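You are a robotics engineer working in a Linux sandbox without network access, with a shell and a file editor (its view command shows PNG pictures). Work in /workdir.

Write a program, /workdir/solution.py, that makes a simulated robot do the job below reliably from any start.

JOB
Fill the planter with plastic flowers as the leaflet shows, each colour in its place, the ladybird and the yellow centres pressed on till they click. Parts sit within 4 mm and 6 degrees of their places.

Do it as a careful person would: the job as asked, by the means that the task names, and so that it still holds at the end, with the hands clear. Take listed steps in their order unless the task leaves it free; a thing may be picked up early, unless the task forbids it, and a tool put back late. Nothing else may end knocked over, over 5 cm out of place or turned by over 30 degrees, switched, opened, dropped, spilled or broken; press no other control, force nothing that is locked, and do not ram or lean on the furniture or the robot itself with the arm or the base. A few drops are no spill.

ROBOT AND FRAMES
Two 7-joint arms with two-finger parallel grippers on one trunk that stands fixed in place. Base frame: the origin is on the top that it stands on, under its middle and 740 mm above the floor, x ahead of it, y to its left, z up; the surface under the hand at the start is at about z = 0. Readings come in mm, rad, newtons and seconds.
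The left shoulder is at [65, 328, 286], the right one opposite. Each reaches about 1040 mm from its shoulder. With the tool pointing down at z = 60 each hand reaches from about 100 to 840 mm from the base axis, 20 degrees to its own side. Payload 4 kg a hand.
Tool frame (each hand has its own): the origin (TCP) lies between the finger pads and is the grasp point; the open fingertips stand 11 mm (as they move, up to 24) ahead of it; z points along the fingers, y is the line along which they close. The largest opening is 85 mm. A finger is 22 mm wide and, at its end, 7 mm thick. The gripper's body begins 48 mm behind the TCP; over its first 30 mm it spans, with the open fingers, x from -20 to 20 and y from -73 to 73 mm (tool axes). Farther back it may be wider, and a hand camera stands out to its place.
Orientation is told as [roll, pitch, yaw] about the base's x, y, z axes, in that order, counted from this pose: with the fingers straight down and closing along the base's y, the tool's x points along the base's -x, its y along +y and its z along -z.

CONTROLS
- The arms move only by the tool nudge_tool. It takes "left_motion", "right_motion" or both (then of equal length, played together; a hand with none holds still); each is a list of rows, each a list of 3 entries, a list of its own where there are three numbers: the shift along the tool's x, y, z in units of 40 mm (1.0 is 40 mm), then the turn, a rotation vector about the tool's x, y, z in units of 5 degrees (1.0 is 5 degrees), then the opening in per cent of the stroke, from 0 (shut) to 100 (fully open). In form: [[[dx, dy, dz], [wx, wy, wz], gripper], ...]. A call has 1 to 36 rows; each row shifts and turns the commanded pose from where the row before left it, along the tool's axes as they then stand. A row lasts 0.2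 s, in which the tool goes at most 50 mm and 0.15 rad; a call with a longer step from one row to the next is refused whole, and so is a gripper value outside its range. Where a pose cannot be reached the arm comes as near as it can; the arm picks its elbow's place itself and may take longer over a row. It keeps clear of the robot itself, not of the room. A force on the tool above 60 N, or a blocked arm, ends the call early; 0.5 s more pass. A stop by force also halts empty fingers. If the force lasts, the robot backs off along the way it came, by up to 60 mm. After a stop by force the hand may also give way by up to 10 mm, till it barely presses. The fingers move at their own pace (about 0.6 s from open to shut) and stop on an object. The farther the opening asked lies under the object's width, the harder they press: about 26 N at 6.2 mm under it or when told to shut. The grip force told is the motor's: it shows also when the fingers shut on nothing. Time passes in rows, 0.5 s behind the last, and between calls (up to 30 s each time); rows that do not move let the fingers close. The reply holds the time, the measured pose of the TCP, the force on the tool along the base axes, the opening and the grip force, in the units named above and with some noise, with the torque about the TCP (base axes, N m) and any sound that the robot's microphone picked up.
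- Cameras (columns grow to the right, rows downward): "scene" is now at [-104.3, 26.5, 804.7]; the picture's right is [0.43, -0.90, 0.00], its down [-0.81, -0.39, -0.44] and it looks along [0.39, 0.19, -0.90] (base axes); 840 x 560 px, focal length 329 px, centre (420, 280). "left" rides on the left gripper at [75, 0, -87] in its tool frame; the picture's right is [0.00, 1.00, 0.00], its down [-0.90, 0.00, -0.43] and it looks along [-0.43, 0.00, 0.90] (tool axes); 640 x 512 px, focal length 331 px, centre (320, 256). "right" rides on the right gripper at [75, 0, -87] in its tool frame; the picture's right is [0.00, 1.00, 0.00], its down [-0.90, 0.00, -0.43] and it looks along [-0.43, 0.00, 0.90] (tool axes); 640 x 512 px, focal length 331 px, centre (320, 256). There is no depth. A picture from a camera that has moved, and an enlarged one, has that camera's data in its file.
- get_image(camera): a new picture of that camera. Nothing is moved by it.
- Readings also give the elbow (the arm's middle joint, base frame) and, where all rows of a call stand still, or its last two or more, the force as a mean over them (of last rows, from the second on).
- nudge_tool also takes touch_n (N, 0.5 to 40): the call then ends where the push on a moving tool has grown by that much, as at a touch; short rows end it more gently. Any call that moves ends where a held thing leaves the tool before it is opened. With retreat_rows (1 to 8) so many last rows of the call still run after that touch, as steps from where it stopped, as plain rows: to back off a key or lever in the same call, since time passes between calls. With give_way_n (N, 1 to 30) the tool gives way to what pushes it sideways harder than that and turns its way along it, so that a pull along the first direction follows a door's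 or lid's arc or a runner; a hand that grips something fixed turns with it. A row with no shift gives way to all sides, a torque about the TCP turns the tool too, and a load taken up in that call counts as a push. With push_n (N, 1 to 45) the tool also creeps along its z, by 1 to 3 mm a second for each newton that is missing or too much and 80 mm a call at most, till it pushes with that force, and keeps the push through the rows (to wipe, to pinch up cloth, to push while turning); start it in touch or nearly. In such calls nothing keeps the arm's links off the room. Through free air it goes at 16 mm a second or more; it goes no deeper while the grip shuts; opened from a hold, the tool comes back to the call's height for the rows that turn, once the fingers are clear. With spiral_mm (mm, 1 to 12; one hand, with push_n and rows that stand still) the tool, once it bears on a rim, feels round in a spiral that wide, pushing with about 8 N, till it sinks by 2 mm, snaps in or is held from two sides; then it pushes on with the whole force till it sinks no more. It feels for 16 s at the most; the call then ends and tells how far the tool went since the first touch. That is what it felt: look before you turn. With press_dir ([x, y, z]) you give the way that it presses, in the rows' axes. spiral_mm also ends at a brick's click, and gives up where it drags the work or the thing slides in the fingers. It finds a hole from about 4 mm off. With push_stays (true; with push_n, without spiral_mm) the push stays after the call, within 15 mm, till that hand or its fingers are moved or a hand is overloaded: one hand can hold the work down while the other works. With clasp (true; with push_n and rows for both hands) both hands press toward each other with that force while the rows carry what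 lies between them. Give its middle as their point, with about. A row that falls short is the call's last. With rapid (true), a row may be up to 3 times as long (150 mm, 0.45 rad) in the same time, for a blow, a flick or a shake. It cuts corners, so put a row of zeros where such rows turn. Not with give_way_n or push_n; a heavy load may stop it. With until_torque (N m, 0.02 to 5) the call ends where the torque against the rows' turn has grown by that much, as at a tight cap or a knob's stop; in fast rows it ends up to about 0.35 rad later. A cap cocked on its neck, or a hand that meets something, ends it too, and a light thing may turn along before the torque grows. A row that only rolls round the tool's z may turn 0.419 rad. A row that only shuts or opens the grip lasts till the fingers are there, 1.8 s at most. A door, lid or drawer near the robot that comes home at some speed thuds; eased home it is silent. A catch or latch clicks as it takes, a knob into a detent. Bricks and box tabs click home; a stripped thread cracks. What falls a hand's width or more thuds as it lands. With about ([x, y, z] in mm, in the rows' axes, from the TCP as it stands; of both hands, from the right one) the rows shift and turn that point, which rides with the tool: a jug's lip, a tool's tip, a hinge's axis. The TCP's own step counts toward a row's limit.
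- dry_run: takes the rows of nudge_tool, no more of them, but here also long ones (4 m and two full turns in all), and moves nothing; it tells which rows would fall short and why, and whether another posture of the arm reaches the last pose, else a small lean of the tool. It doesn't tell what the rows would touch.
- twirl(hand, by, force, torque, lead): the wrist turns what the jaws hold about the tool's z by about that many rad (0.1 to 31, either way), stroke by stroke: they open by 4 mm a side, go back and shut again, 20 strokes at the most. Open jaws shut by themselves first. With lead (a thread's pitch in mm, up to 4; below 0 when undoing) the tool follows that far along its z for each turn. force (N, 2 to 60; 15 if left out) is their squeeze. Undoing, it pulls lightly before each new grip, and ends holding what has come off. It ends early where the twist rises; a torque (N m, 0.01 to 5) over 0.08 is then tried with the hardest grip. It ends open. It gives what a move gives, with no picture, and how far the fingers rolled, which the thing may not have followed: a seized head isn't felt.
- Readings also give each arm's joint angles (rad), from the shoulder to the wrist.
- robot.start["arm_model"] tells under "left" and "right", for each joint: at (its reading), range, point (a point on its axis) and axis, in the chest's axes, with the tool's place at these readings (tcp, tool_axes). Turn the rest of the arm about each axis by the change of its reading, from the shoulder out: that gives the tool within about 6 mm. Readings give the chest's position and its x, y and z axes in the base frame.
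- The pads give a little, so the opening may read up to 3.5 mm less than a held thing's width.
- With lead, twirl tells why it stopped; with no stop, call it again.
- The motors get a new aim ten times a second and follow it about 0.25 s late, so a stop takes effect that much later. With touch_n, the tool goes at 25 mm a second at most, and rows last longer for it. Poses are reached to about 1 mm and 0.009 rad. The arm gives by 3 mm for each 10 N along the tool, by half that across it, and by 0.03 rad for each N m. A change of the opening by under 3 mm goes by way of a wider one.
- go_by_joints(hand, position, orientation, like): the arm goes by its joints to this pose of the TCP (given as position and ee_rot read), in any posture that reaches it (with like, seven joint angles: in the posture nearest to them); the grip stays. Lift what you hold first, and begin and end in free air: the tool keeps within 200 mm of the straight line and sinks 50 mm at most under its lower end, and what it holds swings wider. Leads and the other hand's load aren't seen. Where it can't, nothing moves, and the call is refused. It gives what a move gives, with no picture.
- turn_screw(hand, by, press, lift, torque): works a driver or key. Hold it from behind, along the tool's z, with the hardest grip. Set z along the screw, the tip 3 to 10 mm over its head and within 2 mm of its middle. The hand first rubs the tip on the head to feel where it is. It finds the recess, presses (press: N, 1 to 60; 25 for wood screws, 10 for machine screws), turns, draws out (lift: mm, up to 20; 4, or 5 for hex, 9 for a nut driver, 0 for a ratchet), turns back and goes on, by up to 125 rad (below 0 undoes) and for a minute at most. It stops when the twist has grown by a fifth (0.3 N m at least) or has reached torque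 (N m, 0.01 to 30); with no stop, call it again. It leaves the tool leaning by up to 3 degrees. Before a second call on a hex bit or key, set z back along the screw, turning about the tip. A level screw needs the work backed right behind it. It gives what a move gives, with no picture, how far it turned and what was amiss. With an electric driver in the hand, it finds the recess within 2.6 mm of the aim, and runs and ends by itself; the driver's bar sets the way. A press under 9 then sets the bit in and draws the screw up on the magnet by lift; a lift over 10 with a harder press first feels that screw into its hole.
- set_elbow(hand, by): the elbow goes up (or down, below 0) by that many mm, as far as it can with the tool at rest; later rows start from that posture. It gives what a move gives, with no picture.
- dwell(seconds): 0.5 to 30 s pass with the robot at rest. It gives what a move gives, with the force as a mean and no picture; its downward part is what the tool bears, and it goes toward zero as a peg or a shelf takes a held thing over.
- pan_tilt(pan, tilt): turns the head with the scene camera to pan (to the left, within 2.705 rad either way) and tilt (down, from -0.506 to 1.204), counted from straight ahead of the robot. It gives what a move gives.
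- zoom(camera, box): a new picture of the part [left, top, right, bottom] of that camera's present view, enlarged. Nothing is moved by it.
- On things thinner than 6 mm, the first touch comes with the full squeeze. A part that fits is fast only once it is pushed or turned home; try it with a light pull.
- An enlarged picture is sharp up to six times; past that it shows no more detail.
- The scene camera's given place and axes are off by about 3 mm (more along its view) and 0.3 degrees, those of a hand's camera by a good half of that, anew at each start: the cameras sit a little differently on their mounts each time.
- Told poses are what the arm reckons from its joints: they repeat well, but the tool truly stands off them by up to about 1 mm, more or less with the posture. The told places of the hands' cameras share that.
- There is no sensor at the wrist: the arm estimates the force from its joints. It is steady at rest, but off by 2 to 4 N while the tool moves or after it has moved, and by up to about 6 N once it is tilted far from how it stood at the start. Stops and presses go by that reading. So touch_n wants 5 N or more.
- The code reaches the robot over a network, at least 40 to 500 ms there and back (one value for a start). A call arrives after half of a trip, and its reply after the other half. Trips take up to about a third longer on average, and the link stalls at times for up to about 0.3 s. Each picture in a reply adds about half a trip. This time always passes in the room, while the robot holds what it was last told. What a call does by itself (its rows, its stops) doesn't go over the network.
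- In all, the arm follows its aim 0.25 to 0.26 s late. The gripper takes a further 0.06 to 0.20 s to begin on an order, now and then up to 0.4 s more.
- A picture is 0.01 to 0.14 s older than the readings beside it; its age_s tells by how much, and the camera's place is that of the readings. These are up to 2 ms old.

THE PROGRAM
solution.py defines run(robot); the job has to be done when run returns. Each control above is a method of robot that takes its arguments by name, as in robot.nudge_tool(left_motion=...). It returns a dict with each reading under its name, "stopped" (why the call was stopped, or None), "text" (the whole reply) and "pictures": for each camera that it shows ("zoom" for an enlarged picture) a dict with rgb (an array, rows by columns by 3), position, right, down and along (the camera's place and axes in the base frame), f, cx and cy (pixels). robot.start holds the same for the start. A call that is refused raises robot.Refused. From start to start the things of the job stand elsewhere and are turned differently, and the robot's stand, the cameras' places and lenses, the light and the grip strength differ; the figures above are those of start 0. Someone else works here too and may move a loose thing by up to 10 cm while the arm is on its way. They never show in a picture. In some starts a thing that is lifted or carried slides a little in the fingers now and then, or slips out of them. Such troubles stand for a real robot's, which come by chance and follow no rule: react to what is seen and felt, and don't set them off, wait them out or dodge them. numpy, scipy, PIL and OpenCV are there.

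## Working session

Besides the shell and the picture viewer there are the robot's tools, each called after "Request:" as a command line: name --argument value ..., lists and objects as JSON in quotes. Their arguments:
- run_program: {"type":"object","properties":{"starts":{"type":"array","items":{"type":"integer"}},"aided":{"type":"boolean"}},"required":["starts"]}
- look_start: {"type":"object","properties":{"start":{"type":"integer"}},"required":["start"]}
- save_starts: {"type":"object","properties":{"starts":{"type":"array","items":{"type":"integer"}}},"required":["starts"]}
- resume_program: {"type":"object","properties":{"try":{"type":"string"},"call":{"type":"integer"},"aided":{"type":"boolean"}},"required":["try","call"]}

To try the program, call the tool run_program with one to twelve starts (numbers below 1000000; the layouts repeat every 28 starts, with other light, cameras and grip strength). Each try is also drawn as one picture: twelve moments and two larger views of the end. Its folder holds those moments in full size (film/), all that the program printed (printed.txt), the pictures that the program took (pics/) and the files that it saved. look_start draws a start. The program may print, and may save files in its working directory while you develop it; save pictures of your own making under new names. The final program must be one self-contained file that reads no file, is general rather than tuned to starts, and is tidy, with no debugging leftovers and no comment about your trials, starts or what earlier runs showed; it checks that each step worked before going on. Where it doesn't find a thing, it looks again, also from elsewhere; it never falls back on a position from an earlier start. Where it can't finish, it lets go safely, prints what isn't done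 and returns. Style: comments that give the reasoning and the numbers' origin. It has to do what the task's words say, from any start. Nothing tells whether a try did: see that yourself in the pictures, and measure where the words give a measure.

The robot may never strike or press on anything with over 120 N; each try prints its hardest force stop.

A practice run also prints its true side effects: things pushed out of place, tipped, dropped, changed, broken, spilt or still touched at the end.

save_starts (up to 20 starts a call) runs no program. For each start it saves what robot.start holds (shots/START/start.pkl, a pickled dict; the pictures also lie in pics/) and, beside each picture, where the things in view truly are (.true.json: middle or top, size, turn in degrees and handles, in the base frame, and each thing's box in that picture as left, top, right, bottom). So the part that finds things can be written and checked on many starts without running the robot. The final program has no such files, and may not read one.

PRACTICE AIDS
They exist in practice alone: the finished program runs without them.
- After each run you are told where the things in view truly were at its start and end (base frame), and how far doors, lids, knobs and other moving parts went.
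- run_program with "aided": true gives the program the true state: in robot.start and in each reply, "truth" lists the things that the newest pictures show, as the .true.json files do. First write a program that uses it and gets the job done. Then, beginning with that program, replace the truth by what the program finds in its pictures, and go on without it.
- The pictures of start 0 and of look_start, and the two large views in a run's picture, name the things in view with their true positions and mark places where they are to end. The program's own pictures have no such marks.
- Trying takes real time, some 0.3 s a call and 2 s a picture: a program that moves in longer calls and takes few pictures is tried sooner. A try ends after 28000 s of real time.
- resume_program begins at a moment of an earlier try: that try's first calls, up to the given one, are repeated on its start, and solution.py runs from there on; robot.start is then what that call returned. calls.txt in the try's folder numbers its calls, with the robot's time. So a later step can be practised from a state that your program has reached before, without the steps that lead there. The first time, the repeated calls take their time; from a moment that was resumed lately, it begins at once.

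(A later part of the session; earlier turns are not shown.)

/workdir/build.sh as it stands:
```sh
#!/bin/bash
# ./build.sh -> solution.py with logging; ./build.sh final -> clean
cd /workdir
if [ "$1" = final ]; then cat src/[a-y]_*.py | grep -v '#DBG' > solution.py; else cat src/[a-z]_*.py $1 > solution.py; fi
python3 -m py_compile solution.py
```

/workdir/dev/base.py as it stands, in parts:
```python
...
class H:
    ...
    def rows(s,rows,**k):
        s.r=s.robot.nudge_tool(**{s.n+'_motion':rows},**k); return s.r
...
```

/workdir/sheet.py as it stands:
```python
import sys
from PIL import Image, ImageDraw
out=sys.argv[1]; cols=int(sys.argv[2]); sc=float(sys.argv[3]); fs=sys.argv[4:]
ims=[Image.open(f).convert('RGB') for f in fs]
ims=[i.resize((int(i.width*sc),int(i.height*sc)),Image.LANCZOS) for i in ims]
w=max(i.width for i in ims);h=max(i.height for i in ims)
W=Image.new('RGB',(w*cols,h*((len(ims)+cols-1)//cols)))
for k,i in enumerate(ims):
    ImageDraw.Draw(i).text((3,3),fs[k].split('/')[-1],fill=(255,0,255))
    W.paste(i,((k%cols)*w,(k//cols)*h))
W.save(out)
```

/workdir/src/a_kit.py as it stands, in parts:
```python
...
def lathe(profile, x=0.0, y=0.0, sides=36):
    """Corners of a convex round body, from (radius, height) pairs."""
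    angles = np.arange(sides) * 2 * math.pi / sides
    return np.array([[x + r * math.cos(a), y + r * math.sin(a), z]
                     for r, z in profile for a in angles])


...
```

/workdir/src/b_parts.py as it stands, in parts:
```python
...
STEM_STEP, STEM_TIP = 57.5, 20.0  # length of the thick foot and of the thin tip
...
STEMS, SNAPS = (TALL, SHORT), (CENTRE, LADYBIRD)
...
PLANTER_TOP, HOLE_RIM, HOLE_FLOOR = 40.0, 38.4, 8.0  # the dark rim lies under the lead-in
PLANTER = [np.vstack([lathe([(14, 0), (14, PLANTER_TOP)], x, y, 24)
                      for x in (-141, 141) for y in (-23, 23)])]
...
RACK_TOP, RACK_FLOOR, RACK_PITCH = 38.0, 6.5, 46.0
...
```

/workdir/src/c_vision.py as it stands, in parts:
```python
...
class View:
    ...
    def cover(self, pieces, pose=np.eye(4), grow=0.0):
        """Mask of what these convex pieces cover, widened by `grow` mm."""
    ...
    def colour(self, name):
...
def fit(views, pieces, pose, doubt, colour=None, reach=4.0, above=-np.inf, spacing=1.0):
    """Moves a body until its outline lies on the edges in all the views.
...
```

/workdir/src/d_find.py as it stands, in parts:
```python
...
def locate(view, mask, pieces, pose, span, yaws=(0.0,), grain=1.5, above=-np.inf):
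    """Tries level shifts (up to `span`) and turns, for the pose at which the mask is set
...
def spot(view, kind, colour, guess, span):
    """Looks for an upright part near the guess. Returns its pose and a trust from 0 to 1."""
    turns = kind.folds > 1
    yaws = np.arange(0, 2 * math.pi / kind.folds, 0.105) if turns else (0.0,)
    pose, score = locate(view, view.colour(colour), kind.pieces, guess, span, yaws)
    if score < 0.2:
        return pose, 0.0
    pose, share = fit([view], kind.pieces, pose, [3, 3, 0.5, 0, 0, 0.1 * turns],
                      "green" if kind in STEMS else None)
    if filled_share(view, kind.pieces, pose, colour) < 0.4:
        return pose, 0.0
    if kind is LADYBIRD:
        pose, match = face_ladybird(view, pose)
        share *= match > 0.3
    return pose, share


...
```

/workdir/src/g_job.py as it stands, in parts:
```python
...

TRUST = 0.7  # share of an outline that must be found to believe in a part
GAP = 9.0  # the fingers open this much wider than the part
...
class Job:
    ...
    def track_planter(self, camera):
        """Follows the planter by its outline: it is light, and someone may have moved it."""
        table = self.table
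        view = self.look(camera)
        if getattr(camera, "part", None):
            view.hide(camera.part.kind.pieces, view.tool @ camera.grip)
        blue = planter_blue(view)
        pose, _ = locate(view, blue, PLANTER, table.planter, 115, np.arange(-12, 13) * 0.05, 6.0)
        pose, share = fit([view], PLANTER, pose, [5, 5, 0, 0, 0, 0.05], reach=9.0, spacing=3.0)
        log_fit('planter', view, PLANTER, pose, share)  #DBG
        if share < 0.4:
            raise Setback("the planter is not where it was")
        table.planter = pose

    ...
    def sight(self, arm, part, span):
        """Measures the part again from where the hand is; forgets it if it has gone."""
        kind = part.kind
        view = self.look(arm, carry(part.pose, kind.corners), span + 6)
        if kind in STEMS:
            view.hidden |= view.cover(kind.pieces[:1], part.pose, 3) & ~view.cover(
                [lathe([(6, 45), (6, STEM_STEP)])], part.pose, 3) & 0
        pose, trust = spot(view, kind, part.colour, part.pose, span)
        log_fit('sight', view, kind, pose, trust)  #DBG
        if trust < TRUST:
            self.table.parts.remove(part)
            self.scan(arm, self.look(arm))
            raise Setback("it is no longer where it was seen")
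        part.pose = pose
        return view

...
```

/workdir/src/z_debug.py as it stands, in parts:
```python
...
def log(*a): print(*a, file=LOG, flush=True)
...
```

```bash
cd /workdir && cut -c1-220 runs/009_start4/log.txt; cat runs/009_start4/printed.txt | head -30; python3 sheet.py pics/a.png 2 1 runs/009_start4/dbg_023.jpg runs/009_start4/dbg_024.jpg
```

```text
  . l 0.0 __init__>__init__ [438.3, 140.2, 321.6] [0.0, -0.002, 0.002] F [0.0, 0.0, 0.0] w 85.2 0.1 q3 -0.529  
  . r 0.0 __init__>__init__ [474.2, -265.8, 325.4] [0.0, -0.002, 0.0] F [0.0, 0.0, 0.0] w 85.2 0.0 q3 -1.342  
  . l 1.5 clear_view>move [399.5, 159.4, 419.8] [-0.002, -0.006, 0.002] F [2.9, -0.5, -1.5] w 85.2 0.0 q3 -0.543  
  . r 2.9 clear_view>move [436.0, -271.9, 420.9] [0.001, -0.005, 0.0] F [1.1, 0.9, -0.1] w 85.2 0.1 q3 -1.436  
  . l 11.2 clear_view>swing [-205.3, 694.1, 419.4] [0.0, 0.0, -0.943] F [3.4, -0.2, -1.4] w 85.2 0.1 q3 0.094  
  . r 19.3 clear_view>swing [-205.0, -694.0, 420.4] [-0.002, -0.002, 0.939] F [1.0, 0.9, 0.5] w 85.2 0.1 q3 0.056  
#1 scan tall stem [ 485.99 -470.86    6.4 ] yaw -0.0 tilt 0.0 share 0.80
#2 scan short stem [ 485.59 -424.37    6.37] yaw -0.0 tilt 0.0 share 0.72
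#3 scan tall stem [ 485.67 -378.22    6.41] yaw 0.0 tilt 0.0 share 0.79
#4 scan tall stem [ 485.58 -331.98    6.42] yaw 0.0 tilt 0.0 share 0.79
#5 scan short stem [ 485.33 -285.69    6.36] yaw -0.0 tilt 0.0 share 0.72
#6 scan red head [378.47 399.42  -0.03] yaw 15.6 tilt 0.0 share 0.90
#7 scan red head [ 373.04 -266.8     0.  ] yaw 18.0 tilt 0.0 share 0.00
#8 scan red ladybird [ 364.24 -278.33    0.06] yaw 148.0 tilt 0.0 share 1.00
#9 scan white head [446.4  -64.4    0.01] yaw 2.9 tilt 0.0 share 0.70
#10 scan white head [  66.26 -428.83   -0.01] yaw 14.9 tilt 0.0 share 0.21
#11 scan purple head [494.3  369.35  -0.01] yaw 50.0 tilt 0.0 share 0.90
#12 scan orange head [218.07 212.25  -0.05] yaw 42.5 tilt 0.0 share 0.88
#13 scan pink head [433.5  199.22  -0.01] yaw 54.3 tilt 0.0 share 0.92
#14 scan teal leaf collar [130.71 252.95   0.03] yaw 55.5 tilt 0.0 share 0.98
#15 scan teal leaf collar [270.85 319.94   0.  ] yaw 85.0 tilt 0.0 share 1.00
#16 scan teal leaf collar [499.13 284.14  -0.02] yaw 64.1 tilt 0.0 share 1.00
#17 scan yellow centre [  41.88 -245.11    0.02] yaw -0.0 tilt 0.0 share 1.00
#18 scan yellow centre [ 146.78 -252.34   -0.02] yaw -0.0 tilt 0.0 share 1.00
#19 scan yellow centre [ 122.27 -204.06   -0.01] yaw -0.0 tilt 0.0 share 1.00
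#20 scan yellow centre [ 251.22 -354.69   -0.02] yaw -0.0 tilt 0.0 share 1.00
#21 scan yellow centre [ 401.01 -157.64    0.  ] yaw 0.0 tilt 0.0 share 1.00
#22 scan yellow centre [ 569.7  -807.43   -0.07] yaw -0.0 tilt 0.0 share 0.60
planter [211.03 -35.33   0.  ] yaw -142.4 tilt 0.0 leaflet [ 551.02 -118.23    0.  ] yaw -1.2 tilt 0.0 ['red', 'white', 'purple', 'orange', 'pink']
   green tall stem [ 485.99 -470.86    6.4 ] yaw -0.0 tilt 0.0
   green short stem [ 485.59 -424.37    6.37] yaw -0.0 tilt 0.0
   green tall stem [ 485.67 -378.22    6.41] yaw 0.0 tilt 0.0
   green tall stem [ 485.58 -331.98    6.42] yaw 0.0 tilt 0.0
   green short stem [ 485.33 -285.69    6.36] yaw -0.0 tilt 0.0
   red head [378.47 399.42  -0.03] yaw 15.6 tilt 0.0
   red ladybird [ 364.24 -278.33    0.06] yaw 148.0 tilt 0.0
   purple head [494.3  369.35  -0.01] yaw 50.0 tilt 0.0
   orange head [218.07 212.25  -0.05] yaw 42.5 tilt 0.0
   pink head [433.5  199.22  -0.01] yaw 54.3 tilt 0.0
   teal leaf collar [130.71 252.95   0.03] yaw 55.5 tilt 0.0
   teal leaf collar [270.85 319.94   0.  ] yaw 85.0 tilt 0.0
   teal leaf collar [499.13 284.14  -0.02] yaw 64.1 tilt 0.0
   yellow centre [  41.88 -245.11    0.02] yaw -0.0 tilt 0.0
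   yellow centre [ 146.78 -252.34   -0.02] yaw -0.0 tilt 0.0
   yellow centre [ 122.27 -204.06   -0.01] yaw -0.0 tilt 0.0
   yellow centre [ 251.22 -354.69   -0.02] yaw -0.0 tilt 0.0
   yellow centre [ 401.01 -157.64    0.  ] yaw 0.0 tilt 0.0
  . l 37.5 calibrate>travel>swing [266.6, 712.4, 419.8] [-0.005, -0.003, -2.943] F [1.1, 2.3, -0.7] w 85.2 0.1 q3 -0.037  
  . l 41.2 calibrate>travel>swing [479.2, 309.6, 419.2] [0.002, -0.002, 1.332] F [1.3, 0.7, -0.8] w 85.2 0.0 q3 -0.014  
  . l 44.9 calibrate>travel>swing [216.9, -43.2, 419.2] [0.005, -0.002, -0.663] F [2.4, 1.1, -1.3] w 85.2 0.0 q3 -0.037  
  . l 47.0 calibrate>travel>move [216.9, -43.2, 209.9] [-0.005, 0.003, -0.67] F [2.3, -0.7, -0.1] w 85.2 0.0 q3 -0.031  
#23 planter  [213.32 -40.94   0.  ] yaw -142.6 tilt 0.0 share 0.86
  . l 49.5 calibrate>travel>swing [217.2, -43.3, 210.2] [0.0, -0.003, -0.662] F [1.6, 0.0, -1.0] w 85.2 0.1 q3 -0.028  
  . l 51.0 calibrate>travel>move [217.0, -42.5, 109.2] [0.003, 0.002, -0.67] F [1.8, 1.0, 1.3] w 85.2 0.0 q3 -0.052  
#24 planter  [217.11 -43.39   0.  ] yaw -144.6 tilt 0.0 share 0.33
Traceback (most recent call last):
  File "solution.py", line 1416, in run
    try: _run(robot)
         ~~~~^^^^^^^
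  File "solution.py", line 1384, in run
    Job(robot).build()
    ~~~~~~~~~~~~~~~~^^
  File "solution.py", line 1372, in build
    self.calibrate(arm)
    ~~~~~~~~~~~~~~^^^^^
  File "solution.py", line 1128, in calibrate
    self.track_planter(arm)
    ~~~~~~~~~~~~~~~~~~^^^^^
  File "solution.py", line 1162, in track_planter
    raise Setback("the planter is not where it was")
<run_path>.Setback: the planter is not where it was

CRASH Setback('the planter is not where it was')
```

View /workdir/pics/a.png

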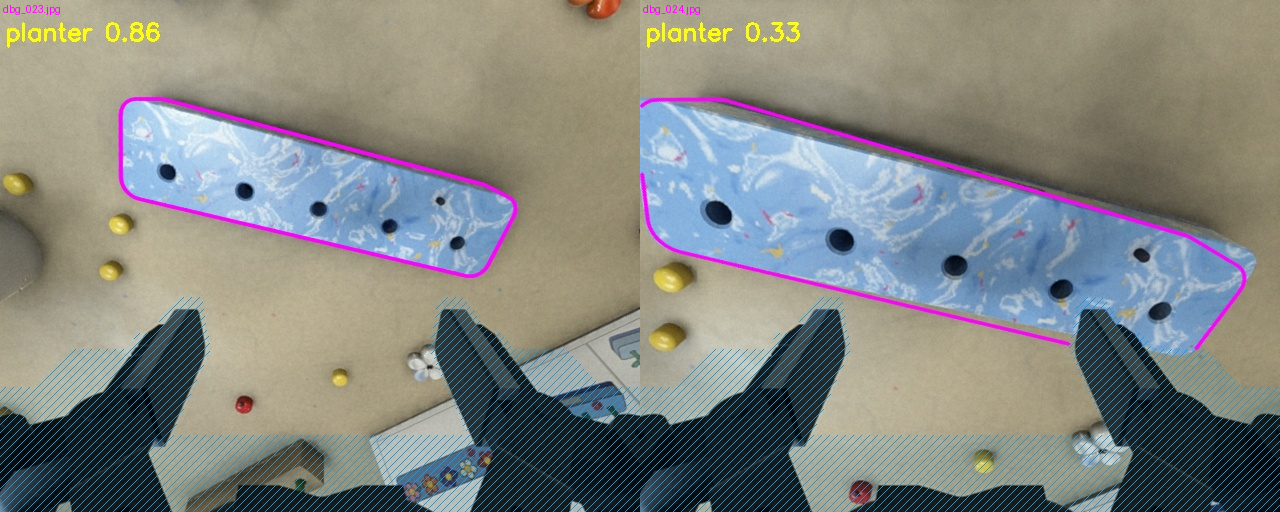

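```bash
cd /workdir && python3 - <<'E'
import re
s=open('src/g_job.py').read()
s=s.replace('''np.arange(-12, 13) * 0.05, 6.0)
        pose, share = fit([view], PLANTER, pose, [5, 5, 0, 0, 0, 0.05], reach=9.0, spacing=3.0)''','''np.arange(-12, 13) * 0.05, 6.0,
                         PLANTER_TOP - 1)
        pose, share = fit([view], PLANTER, pose, [5, 5, 0, 0, 0, 0.05], None, 9.0, PLANTER_TOP - 1, 3.0)''')
s=s.replace('''        if kind in STEMS:
            view.hidden |= view.cover(kind.pieces[:1], part.pose, 3) & ~view.cover(
                [lathe([(6, 45), (6, STEM_STEP)])], part.pose, 3) & 0
''','')
s=s.replace("TRUST = 0.7 ","TRUST = 0.6 ")
open('src/g_job.py','w').write(s)
s=open('src/d_find.py').read()
s=s.replace('''    pose, score = locate(view, view.colour(colour), kind.pieces, guess, span, yaws)
''','''    above = RACK_TOP if kind in STEMS else -np.inf  # a stem's foot is hidden in its hole
    pose, score = locate(view, view.colour(colour), kind.pieces, guess, span, yaws, above=above)
''').replace('''                      "green" if kind in STEMS else None)
    if filled''','''                      "green" if kind in STEMS else None, above=above)
    if filled''')
open('src/d_find.py','w').write(s)
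E
./build.sh
```

```text
(no output)
```

Request:
run_program --starts '[4]' --aided true

```text
start 4: the program ran to its end; ended at 164 s after 100 calls; force stops 0; side effects: none; picture: runs/010_start4/film.png
truly, at the start (base frame, mm): marbled planter middle [213.0, -39.0, 24.0], turned -143.0 degrees; tall stem middle [485.0, -336.0, 78.0], turned -90.0 degrees; flower head middle [380.0, 395.0, 6.0], turned 87.0 degrees; leaf collar middle [274.0, 314.0, 7.0], turned -95.0 degrees; short stem middle [485.0, -428.0, 58.0], turned -90.0 degrees; flower head middle [447.0, -67.0, 6.0], turned 74.0 degrees; tall stem middle [485.0, -382.0, 78.0], turned -90.0 degrees; flower head middle [496.0, 361.0, 6.0], turned -95.0 degrees; leaf collar middle [134.0, 248.0, 7.0], turned 55.0 degrees; short stem middle [485.0, -290.0, 58.0], turned -90.0 degrees; flower head middle [219.0, 209.0, 6.0], turned 114.0 degrees; tall stem middle [485.0, -474.0, 78.0], turned -90.0 degrees; flower head middle [436.0, 195.0, 6.0], turned 53.0 degrees; leaf collar middle [501.0, 278.0, 7.0], turned 64.0 degrees; flower centre middle [148.0, -255.0, 7.0], turned 176.0 degrees; flower centre middle [44.0, -248.0, 7.0], turned -70.0 degrees
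truly, at the end (base frame, mm): marbled planter middle [212.0, -39.0, 24.0], turned -142.0 degrees; tall stem middle [485.0, -336.0, 78.0], turned -90.0 degrees; flower head middle [380.0, 395.0, 6.0], turned 87.0 degrees; leaf collar middle [274.0, 314.0, 7.0], turned -95.0 degrees; short stem middle [485.0, -428.0, 58.0], turned -90.0 degrees; flower head middle [447.0, -67.0, 6.0], turned 74.0 degrees; tall stem middle [485.0, -382.0, 78.0], turned -90.0 degrees; flower head middle [496.0, 361.0, 6.0], turned -95.0 degrees; leaf collar middle [134.0, 248.0, 7.0], turned 55.0 degrees; short stem middle [485.0, -290.0, 58.0], turned -90.0 degrees; flower head middle [219.0, 209.0, 6.0], turned 114.0 degrees; flower head middle [436.0, 195.0, 6.0], turned 53.0 degrees; leaf collar middle [501.0, 278.0, 7.0], turned 64.0 degrees; flower centre middle [148.0, -255.0, 7.0], turned 176.0 degrees; flower centre middle [44.0, -248.0, 7.0], turned -70.0 degrees; flower centre middle [124.0, -207.0, 7.0], turned -92.0 degrees
CRASH Setback('the right arm did not arrive (None)')
```

```bash
cd /workdir && cat > L.sh <<'E'
#!/bin/bash
# L.sh [run] -> path of log
ls -d runs/${1:-}* | tail -1
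E
chmod +x L.sh; R=$(./L.sh); sed -n '/calibrate>travel>swing/,$p' $R/log.txt | grep -v '^ *File\|^    [ a-z~]' | cut -c1-200 | grep -v 'calibrate>travel'
```

```text
#24 planter  [213.49 -40.67   0.  ] yaw -142.6 tilt 0.0 share 0.99
#25 planter  [214.76 -40.16   0.  ] yaw -142.6 tilt 0.0 share 0.86
#26 planter  [213.14 -38.16   0.  ] yaw -142.5 tilt 0.0 share 0.80
#27 planter  [212.95 -38.73   0.  ] yaw -142.6 tilt 0.0 share 0.99
calibrated left [-0.09 -1.23  1.62  0.    0.    0.    0.46  0.9  -0.  ] 20 0.12136451449775472
  . l 70.8 park>travel>move [217.5, -43.9, 420.9] [0.001, 0.004, 2.473] F [0.1, -1.1, -2.0] w 85.2 0.0 q3 -0.031  
#28 planter  [209.63 -42.68  -0.  ] yaw -142.6 tilt 0.0 share 0.85
#29 planter  [208.67 -43.51  -0.  ] yaw -142.6 tilt 0.0 share 0.86
#30 planter  [219.11 -36.52  -0.  ] yaw -142.5 tilt 0.0 share 0.76
#31 planter  [217.54 -37.34  -0.  ] yaw -142.6 tilt 0.0 share 0.84
calibrated right [ 3.08 -1.43 -2.08 -0.    0.    0.    4.69 -0.39 -0.  ] 20 0.07699078913503005
===== red ladybird
choose right [0. 0.] 0.0012648711743414162 (np.float64(0.06689917609678223), np.float64(0.0))
  . r 120.4 take>travel>swing [364.2, -278.4, 209.7] [0.002, 0.004, 2.583] F [-0.5, 2.2, 0.4] w 85.2 0.1 q3 0.058  
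  . r 121.4 take>travel>move [364.5, -278.4, 155.8] [0.0, -0.009, 2.583] F [0.2, 1.0, 1.3] w 85.2 0.0 q3 -0.002  
#32 sight ladybird [ 365.87 -282.95    0.16] yaw 148.0 tilt 0.0 share 0.84
#33 sight ladybird [ 365.93 -282.82    0.27] yaw 148.0 tilt 0.0 share 0.87
choose right [180.   0.] 0.1586704154036703 (np.float64(0.00890927272998812), np.float64(0.0))
  . r 124.5 take>set_opening>rest [364.4, -278.3, 156.3] [-0.002, -0.007, 2.583] F [0.0, 1.3, 0.6] w 28.8 0.0 q3 -0.002  
  . r 134.5 take>travel>swing [365.8, -283.0, 156.0] [0.0, -0.002, -0.562] F [-0.6, 0.5, 0.7] w 28.8 0.1 q3 -0.019  
  . r 136.0 take>travel>move [365.5, -282.7, 55.8] [-0.003, 0.002, -0.553] F [0.5, 1.0, 0.9] w 28.8 0.0 q3 -0.026  
#34 sight ladybird [ 365.17 -282.36    0.58] yaw 149.0 tilt 0.0 share 0.93
#35 both ladybird [ 365.31 -282.44    0.54] yaw 148.0 tilt 0.0 share 0.96
  . r 138.5 take [365.4, -282.8, 27.7] [0.0, -0.003, -0.564] F [0.5, 0.3, 1.5] w 28.8 0.1 q3 -0.017  
  . r 139.5 take>set_opening>rest [366.6, -282.8, 27.9] [0.009, 0.0, -0.564] F [1.5, 0.9, 1.7] w 20.8 24.2 q3 -0.033  
grip [ 1.29  0.   27.35] 20.8
#36 hold ladybird [ 363.82 -280.9     2.23] yaw 148.1 tilt 1.2 share 1.00
   in hand [ 2.76  0.25 -1.76] [-0.1 -1.3 -0.1]
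  . r 141.1 take>move [366.0, -282.4, 57.7] [0.009, 0.0, -0.562] F [0.5, 1.6, 1.0] w 20.8 24.0 q3 0.002  
#37 hold ladybird [ 363.31 -280.39   32.31] yaw 148.1 tilt 0.7 share 1.00
   in hand [ 2.87  0.23 -1.94] [ 0.3 -0.7 -0. ]
  . r 142.8 put>travel>move [364.7, -284.2, 120.5] [-0.004, 0.001, -0.564] F [-0.8, 2.1, -0.1] w 20.8 23.7 q3 0.0  
  . r 147.3 put>travel>swing [271.0, 28.5, 119.1] [0.003, 0.004, -0.922] F [-0.1, 0.8, 1.0] w 20.4 23.8 q3 -0.016  
#38 planter  [212.69 -39.24  -0.  ] yaw -142.6 tilt 0.0 share 1.00
  . r 148.7 put>travel>swing [269.7, 29.4, 119.1] [0.003, 0.004, -0.922] F [1.2, -0.4, 1.2] w 20.4 24.0 q3 -0.016  
#39 hold ladybird [267.78  32.31  93.36] yaw 127.5 tilt 0.8 share 1.00
   in hand [ 3.04  0.23 -1.65] [ 0.1 -1.  -0. ]
#40 peg  [272.29  31.88  40.  ] yaw 0.0 tilt 0.0 share 1.00
  . r 150.7 put>settle>move [272.6, 30.3, 77.4] [0.009, -0.002, -0.923] F [-0.7, 0.7, 0.5] w 20.4 23.8 q3 -0.016  
  . r 151.5 put>settle>move [272.5, 30.4, 77.9] [0.009, -0.002, -0.923] F [-0.2, 0.7, 1.0] w 20.4 23.6 q3 -0.016  
  . r 152.4 put>settle>move [273.8, 30.7, 76.9] [0.009, -0.002, -0.923] F [0.1, 1.3, 0.8] w 20.4 24.0 q3 -0.016  
  . r 153.2 put>settle>move [272.5, 31.6, 77.8] [0.009, -0.002, -0.921] F [0.5, -0.5, 1.6] w 20.4 23.6 q3 -0.016  
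home [272.87  30.71  67.35] depth 7.0
  . r 154.8 put [272.8, 31.3, 73.3] [0.009, -0.002, -0.923] F [0.2, 0.2, 1.4] w 20.4 23.7 q3 -0.017 stopped in row 5 (right hand): the force on the tool changed by as much as was asked; the commanded 
short of home 5.949161550363627 -1.0
  . r 156.3 put>rest [272.5, 30.6, 68.8] [0.007, -0.002, -0.923] F [1.6, -0.2, 8.4] w 20.4 23.9 q3 -0.019  ['heard: snap']
pushed 10 1.4491615503636268
  . r 157.7 put>rest [272.5, 30.6, 68.6] [0.011, 0.0, -0.921] F [-0.3, -2.1, 14.6] w 20.4 23.9 q3 -0.019  
pushed 15 1.249161550363624
  . r 159.2 put>rest [272.2, 31.0, 66.2] [0.011, 0.0, -0.921] F [-1.6, -3.3, 17.9] w 20.4 23.4 q3 -0.021  
pushed 20 -1.1508384496363675
  . r 160.6 put>rest [272.4, 31.3, 64.1] [0.003, 0.0, -0.922] F [-3.4, -6.0, 31.5] w 20.4 23.2 q3 -0.024  
pushed 30 -3.250838449636376
#41 hold ladybird [271.54  33.06  41.79] yaw 127.4 tilt 3.0 share 1.00
   in hand [ 1.43  0.15 -4.69] [ 0.5 -3.   0.1]
  . r 162.7 put>set_opening>rest [272.1, 31.3, 64.1] [0.003, 0.0, -0.922] F [-0.1, 0.7, 0.7] w 29.1 0.0 q3 -0.026  ['heard: pop']
  . r 163.9 put>move [272.2, 31.1, 86.9] [0.003, 0.0, -0.922] F [-0.8, 0.9, 0.4] w 29.1 0.1 q3 -0.033  
Traceback (most recent call last):
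<run_path>.Setback: the right arm did not arrive (None)
```

```bash
cd /workdir && R=$(./L.sh); python3 sheet.py pics/a.png 3 0.7 $R/dbg_034.jpg $R/dbg_036.jpg $R/dbg_038.jpg $R/dbg_039.jpg $R/dbg_040.jpg $R/dbg_041.jpg; tail -12 $R/calls.txt | cut -c1-330; ls $R $R/film | grep -v dbg_
```

```text
89 150.7 s nudge_tool
90 151.5 s nudge_tool
91 152.4 s nudge_tool
92 153.2 s nudge_tool
93 154.8 s nudge_tool
94 156.3 s nudge_tool
95 157.7 s nudge_tool
96 159.2 s nudge_tool
97 160.6 s nudge_tool
98 160.7 s zoom
99 162.7 s nudge_tool
100 163.9 s nudge_tool
runs/010_start4:
calls.txt
dbg
film
film.png
log.txt
map_023.png
pics
printed.txt
solution.py

runs/010_start4/film:
00_0s.png
01_19s.png
02_26s.png
03_39s.png
04_52s.png
05_71s.png
06_78s.png
07_92s.png
08_110s.png
09_134s.png
10_151s.png
11_164s.png
```

View /workdir/pics/a.png

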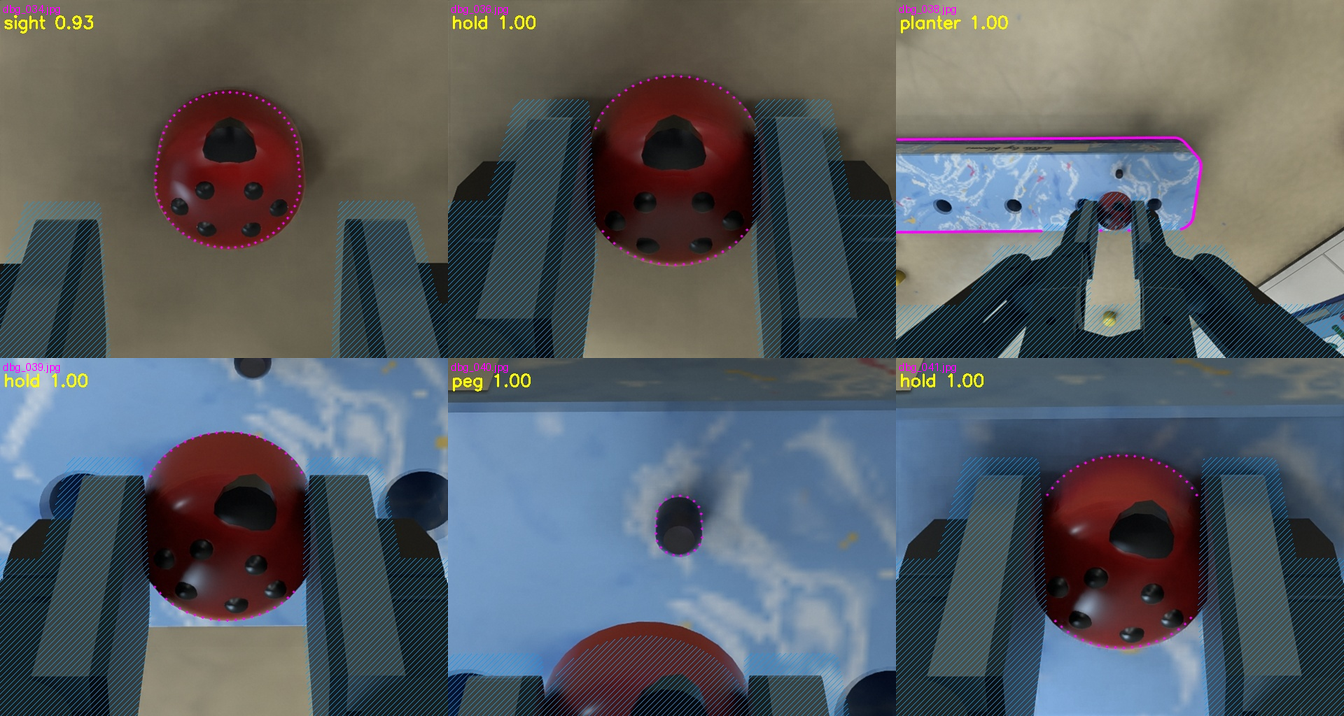

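View /workdir/runs/010_start4/film.png

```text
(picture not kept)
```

```bash
cd /workdir && mkdir -p exp && cat > exp/e1.py <<'E'

def run(robot):
    log(list(robot.start.keys()), robot.start['text'])
    def go(rows, g, **k):
        r = robot.nudge_tool(right_motion=[[[x/40,y/40,z/40],[0,0,0],g] for x,y,z in rows], **k)
        log(rows[0], len(rows), g, k, '->', r['time'], r['right_position'], r['right_ee_rot'], r['right_ft_force'], r['right_grip_width'], r['stopped'], [l for l in r['text'].split('\n') if not l.startswith(('left','right','chest','time','head pan'))], r.get('heard'))
    go([(0,0,0)]*4, 0, push_n=10)
    go([(0,0,0)]*2, 0)
    go([(0,0,0)]*2, 0)
    go([(0,0,0)], 34)
    go([(0,0,-5)], 34)
    go([(0,0,5)], 34)
    go([(0,0,0)], 0)
    for i in range(8): go([(0,0,-1)], 0)
    for i in range(10): go([(0,0,1)], 0)
    go([(0,0,0)], 34)
    go([(0,0,-10)]*3, 34)
    for d in [0,0,0.3,0.3,0.6,-0.6,1,-1,1,-1,2,-2,2,-2,5,-5]: go([(d,0,0)], 34)
    for d in [0.3,0.3,0.6,-0.6,1,-1]: go([(d,0,-4),(0,0,4)], 34)
    for d in [0.3,0.3,0.6,-0.6,1,-1]: go([(d,0,0),(0,0,0),(0,0,0),(0,0,0)], 34)
E
./build.sh exp/e1.py
```

```text
(no output)
```

Request:
resume_program --try "010_start4" --call 93

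```text
start 4: the program ran to its end; ended at 212 s after 55 calls; force stops 0; side effects: none; picture: runs/011_start4/film.png
truly, at the start (base frame, mm): marbled planter middle [213.0, -39.0, 24.0], turned -143.0 degrees; tall stem middle [485.0, -336.0, 78.0], turned -90.0 degrees; flower head middle [380.0, 395.0, 6.0], turned 87.0 degrees; leaf collar middle [274.0, 314.0, 7.0], turned -95.0 degrees; short stem middle [485.0, -428.0, 58.0], turned -90.0 degrees; flower head middle [447.0, -67.0, 6.0], turned 74.0 degrees; tall stem middle [485.0, -382.0, 78.0], turned -90.0 degrees; flower head middle [496.0, 361.0, 6.0], turned -95.0 degrees; leaf collar middle [134.0, 248.0, 7.0], turned 55.0 degrees; short stem middle [485.0, -290.0, 58.0], turned -90.0 degrees; flower head middle [219.0, 209.0, 6.0], turned 114.0 degrees; tall stem middle [485.0, -474.0, 78.0], turned -90.0 degrees; flower head middle [436.0, 195.0, 6.0], turned 53.0 degrees; leaf collar middle [501.0, 278.0, 7.0], turned 64.0 degrees; flower centre middle [148.0, -255.0, 7.0], turned 176.0 degrees; flower centre middle [44.0, -248.0, 7.0], turned -70.0 degrees
truly, at the end (base frame, mm): marbled planter middle [212.0, -38.0, 24.0], turned -142.0 degrees; tall stem middle [485.0, -336.0, 78.0], turned -90.0 degrees; flower head middle [380.0, 395.0, 6.0], turned 87.0 degrees; leaf collar middle [274.0, 314.0, 7.0], turned -95.0 degrees; short stem middle [485.0, -428.0, 58.0], turned -90.0 degrees; flower head middle [447.0, -67.0, 6.0], turned 74.0 degrees; tall stem middle [485.0, -382.0, 78.0], turned -90.0 degrees; flower head middle [496.0, 361.0, 6.0], turned -95.0 degrees; leaf collar middle [134.0, 248.0, 7.0], turned 55.0 degrees; short stem middle [485.0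, -290.0, 58.0], turned -90.0 degrees; flower head middle [219.0, 209.0, 6.0], turned 114.0 degrees; flower head middle [436.0, 195.0, 6.0], turned 53.0 degrees; leaf collar middle [501.0, 278.0, 7.0], turned 64.0 degrees; flower centre middle [148.0, -255.0, 7.0], turned 176.0 degrees; flower centre middle [44.0, -248.0, 7.0], turned -70.0 degrees; flower centre middle [124.0, -207.0, 7.0], turned -92.0 degrees
```

```bash
cd /workdir && cat $(./L.sh)/log.txt | cut -c1-700
```

```text
['stopped', 'text', 'time', 'left_position', 'left_ee_rot', 'left_ft_force', 'left_wrist_torque', 'left_grip_width', 'left_finger_force', 'left_joint angles', 'left_elbow', 'right_position', 'right_ee_rot', 'right_ft_force', 'right_wrist_torque', 'right_grip_width', 'right_finger_force', 'right_joint angles', 'right_elbow', "right joints allow a turn about the tool's z of", 'chest position', 'chest axes', 'head pan, tilt', 'stopped in row 5 (right hand)', 'pictures', 'arm_model'] time: 154.8
left_position: [-204.9, 694.1, 419.9]
left_ee_rot: [-0.002, 0.003, -0.942]
left_ft_force: [2.3, 0.5, -1.2]
left_wrist_torque: [-0.05, 0.24, -0.18]
left_grip_width: 85.2
left_finger_force: 0.0
left_joint angles: [-2.154, 0.333, 0.079, 1.091, -0.024, 1.716, 0.024]
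left_elbow: [-20.1, 442.1, 682.9]
right_position: [272.7, 31.2, 73.4]
right_ee_rot: [0.009, -0.002, -0.923]
right_ft_force: [0.2, 0.2, 1.4]
right_wrist_torque: [-0.19, 0.17, -0.21]
right_grip_width: 20.4
right_finger_force: 23.8
right_joint angles: [1.026, 0.585, -0.017, 1.929, 0.024, 0.621, 1.159]
right_elbow: [185.0, -134.1, 637.1]
right joints allow a turn about the tool's z of: [5.236, -2.967]
chest position: [-0.1, 0.1, 285.9]
chest axes: [[1.0, 0.0, 0.0], [0.0, 1.0, 0.0], [0.0, 0.0, 1.0]]
head pan, tilt: [0.072, 1.098]
stopped in row 5 (right hand): the force on the tool changed by as much as was asked; the commanded pose now lies on the row's line, as far along as the tool got
(0, 0, 0) 4 0 {'push_n': 10} -> 156.3 [272.5, 30.6, 68.8] [0.007, -0.002, -0.923] [1.6, -0.2, 8.4] 20.4 None ['heard: snap'] snap
(0, 0, 0) 2 0 {} -> 157.3 [272.5, 30.6, 68.7] [0.009, -0.002, -0.922] [0.3, 0.4, 7.1] 20.4 None [] None
(0, 0, 0) 2 0 {} -> 158.4 [272.5, 30.6, 68.6] [0.009, -0.002, -0.922] [1.1, -0.1, 8.8] 20.4 None [] None
(0, 0, 0) 1 34 {} -> 160.3 [272.4, 30.6, 68.6] [0.007, -0.002, -0.923] [-0.4, 1.7, 2.2] 29.1 None [] None
(0, 0, -5) 1 34 {} -> 161.2 [272.4, 30.7, 69.6] [0.007, -0.002, -0.923] [0.5, 1.4, 1.3] 29.1 None [] None
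(0, 0, 5) 1 34 {} -> 162.0 [272.4, 31.0, 65.1] [0.007, -0.002, -0.923] [0.4, 0.3, 0.6] 29.1 None [] None
(0, 0, 0) 1 0 {} -> 163.2 [272.4, 30.9, 65.1] [0.007, -0.003, -0.923] [0.9, 0.5, 0.7] 20.4 None [] None
(0, 0, -1) 1 0 {} -> 164.8 [272.3, 30.6, 65.2] [0.005, -0.003, -0.923] [0.5, 1.9, -2.1] 20.4 None [] None
(0, 0, -1) 1 0 {} -> 165.6 [272.0, 30.3, 66.7] [0.007, -0.002, -0.923] [0.9, 1.3, -3.3] 20.4 None [] None
(0, 0, -1) 1 0 {} -> 166.5 [271.8, 31.3, 66.6] [0.007, -0.002, -0.921] [-0.7, -0.3, -3.4] 20.4 None [] None
(0, 0, -1) 1 0 {} -> 167.3 [271.9, 31.1, 68.3] [0.009, -0.001, -0.923] [-0.7, 0.8, -6.2] 20.4 None [] None
(0, 0, -1) 1 0 {} -> 168.1 [271.8, 31.3, 69.9] [0.009, -0.002, -0.922] [0.7, 1.0, -6.4] 20.4 None [] None
(0, 0, -1) 1 0 {} -> 169.0 [271.8, 31.3, 69.8] [0.009, -0.002, -0.922] [1.4, 1.3, -6.0] 20.4 None [] None
(0, 0, -1) 1 0 {} -> 169.8 [271.8, 31.2, 71.0] [0.009, -0.002, -0.924] [0.7, 1.7, -5.8] 20.4 None [] None
(0, 0, -1) 1 0 {} -> 170.7 [271.7, 31.1, 72.2] [0.011, -0.002, -0.924] [0.0, 1.2, -5.3] 20.4 None [] None
(0, 0, 1) 1 0 {} -> 171.5 [272.1, 31.2, 71.6] [0.009, -0.002, -0.924] [-0.3, 1.2, -5.9] 20.4 None [] None
(0, 0, 1) 1 0 {} -> 172.3 [272.2, 31.3, 71.0] [0.009, -0.002, -0.922] [1.3, 0.0, -4.5] 20.4 None [] None
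(0, 0, 1) 1 0 {} -> 173.2 [272.2, 31.4, 69.4] [0.009, -0.002, -0.923] [1.5, 0.3, -4.3] 20.4 None [] None
(0, 0, 1) 1 0 {} -> 174.0 [272.5, 31.5, 68.6] [0.009, -0.002, -0.923] [0.7, 1.5, -3.5] 20.4 None [] None
(0, 0, 1) 1 0 {} -> 174.8 [272.5, 31.6, 67.7] [0.009, -0.002, -0.923] [0.7, 1.2, -3.8] 20.4 None [] None
(0, 0, 1) 1 0 {} -> 175.7 [272.3, 31.0, 66.6] [0.007, -0.002, -0.923] [-0.4, 1.0, -3.9] 20.4 None [] None
(0, 0, 1) 1 0 {} -> 176.5 [272.5, 31.3, 66.0] [0.009, -0.002, -0.923] [-0.3, -0.4, -1.8] 20.4 None [] None
(0, 0, 1) 1 0 {} -> 178.3 [272.6, 31.3, 66.1] [0.009, -0.002, -0.923] [0.0, -0.4, 4.1] 20.4 None [] None
(0, 0, 1) 1 0 {} -> 179.1 [272.6, 31.3, 66.0] [0.009, 0.0, -0.923] [-0.7, -0.4, 6.7] 20.4 None [] None
(0, 0, 1) 1 0 {} -> 179.9 [272.6, 31.3, 65.9] [0.009, 0.0, -0.923] [-1.8, -1.0, 8.5] 20.4 None [] None
(0, 0, 0) 1 34 {} -> 181.9 [272.5, 31.3, 65.8] [0.009, -0.002, -0.923] [0.5, 1.4, 1.2] 29.1 None [] None
(0, 0, -10) 3 34 {} -> 183.2 [272.2, 31.0, 93.3] [0.009, -0.002, -0.923] [0.5, 0.9, 0.7] 29.1 None [] None
(0, 0, 0) 1 34 {} -> 184.0 [272.1, 30.8, 92.8] [0.009, -0.002, -0.923] [-1.2, 1.1, 0.5] 29.1 None [] None
(0, 0, 0) 1 34 {} -> 184.8 [272.1, 30.8, 92.9] [0.009, -0.002, -0.923] [-0.9, 0.9, 0.2] 29.1 None [] None
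(0.3, 0, 0) 1 34 {} -> 185.7 [272.1, 30.8, 92.9] [0.009, -0.002, -0.923] [-1.0, 0.4, 0.5] 29.1 None [] None
(0.3, 0, 0) 1 34 {} -> 186.5 [272.1, 31.8, 93.2] [0.009, -0.002, -0.923] [-0.8, 0.5, 0.5] 29.1 None [] None
(0.6, 0, 0) 1 34 {} -> 187.4 [272.2, 31.7, 93.1] [0.009, -0.002, -0.923] [-1.0, 0.1, 0.7] 29.1 None [] None
(-0.6, 0, 0) 1 34 {} -> 188.2 [272.2, 31.7, 93.2] [0.009, -0.002, -0.923] [-1.4, 0.0, 0.5] 29.1 None [] None
(1, 0, 0) 1 34 {} -> 189.1 [271.0, 31.6, 92.9] [0.009, -0.002, -0.923] [0.5, 1.0, 1.6] 29.1 None [] None
(-1, 0, 0) 1 34 {} -> 189.9 [272.2, 31.8, 93.3] [0.009, -0.002, -0.923] [0.0, 1.1, -0.1] 29.1 None [] None
(1, 0, 0) 1 34 {} -> 190.8 [271.1, 31.6, 93.0] [0.009, -0.002, -0.923] [0.0, 1.5, -0.1] 29.1 None [] None
(-1, 0, 0) 1 34 {} -> 191.6 [272.2, 31.7, 92.9] [0.009, -0.002, -0.923] [0.0, 0.6, 0.2] 29.1 None [] None
(2, 0, 0) 1 34 {} -> 192.5 [271.0, 32.7, 93.2] [0.009, -0.002, -0.923] [1.4, 1.2, 0.6] 29.1 None [] None
(-2, 0, 0) 1 34 {} -> 193.3 [272.1, 31.6, 92.9] [0.009, -0.002, -0.923] [0.8, 0.3, 1.1] 29.1 None [] None
(2, 0, 0) 1 34 {} -> 194.2 [270.5, 33.1, 93.1] [0.009, -0.002, -0.923] [0.7, 0.8, 0.9] 29.1 None [] None
(-2, 0, 0) 1 34 {} -> 195.0 [272.2, 31.7, 92.6] [0.009, -0.002, -0.923] [0.0, 1.0, 1.6] 29.1 None [] None
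(5, 0, 0) 1 34 {} -> 195.8 [268.6, 35.6, 92.9] [0.009, -0.002, -0.923] [0.0, 1.1, 1.0] 29.1 None [] None
(-5, 0, 0) 1 34 {} -> 196.7 [271.8, 31.4, 92.7] [0.009, -0.002, -0.923] [-0.2, 1.4, 0.9] 29.1 None [] None
(0.3, 0, -4) 2 34 {} -> 197.7 [272.0, 31.5, 93.0] [0.009, -0.002, -0.923] [0.7, 1.7, -0.3] 29.1 None [] None
(0.3, 0, -4) 2 34 {} -> 198.7 [271.6, 32.2, 93.1] [0.009, -0.002, -0.923] [-1.2, 1.3, 0.0] 29.1 None [] None
(0.6, 0, -4) 2 34 {} -> 199.8 [270.7, 32.7, 93.4] [0.009, -0.002, -0.923] [0.4, 0.0, 2.0] 29.1 None [] None
(-0.6, 0, -4) 2 34 {} -> 200.8 [271.1, 32.3, 93.2] [0.009, -0.002, -0.923] [0.2, 0.9, 0.6] 29.1 None [] None
(1, 0, -4) 2 34 {} -> 201.8 [270.9, 32.9, 92.9] [0.009, -0.002, -0.923] [0.4, 0.2, 1.0] 29.1 None [] None
(-1, 0, -4) 2 34 {} -> 202.9 [271.6, 31.9, 92.8] [0.009, -0.002, -0.923] [-0.6, -0.1, 1.2] 29.1 None [] None
(0.3, 0, 0) 4 34 {} -> 204.3 [271.5, 31.9, 92.8] [0.009, -0.002, -0.923] [-0.9, -0.2, 1.8] 29.1 None [] None
(0.3, 0, 0) 4 34 {} -> 205.8 [271.6, 31.9, 92.8] [0.009, -0.002, -0.923] [-1.0, -0.3, 1.8] 29.1 None [] None
(0.6, 0, 0) 4 34 {} -> 207.2 [270.4, 32.9, 92.8] [0.009, -0.002, -0.923] [0.7, 1.0, 0.5] 29.1 None [] None
(-0.6, 0, 0) 4 34 {} -> 208.7 [271.5, 32.8, 92.7] [0.009, -0.002, -0.923] [0.7, 1.2, 0.3] 29.1 None [] None
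(1, 0, 0) 4 34 {} -> 210.2 [270.5, 32.8, 92.9] [0.009, -0.002, -0.923] [0.5, 0.4, 1.2] 29.1 None [] None
(-1, 0, 0) 4 34 {} -> 211.6 [271.5, 32.0, 92.7] [0.009, -0.002, -0.923] [-0.9, 1.3, 2.8] 29.1 None [] None
```

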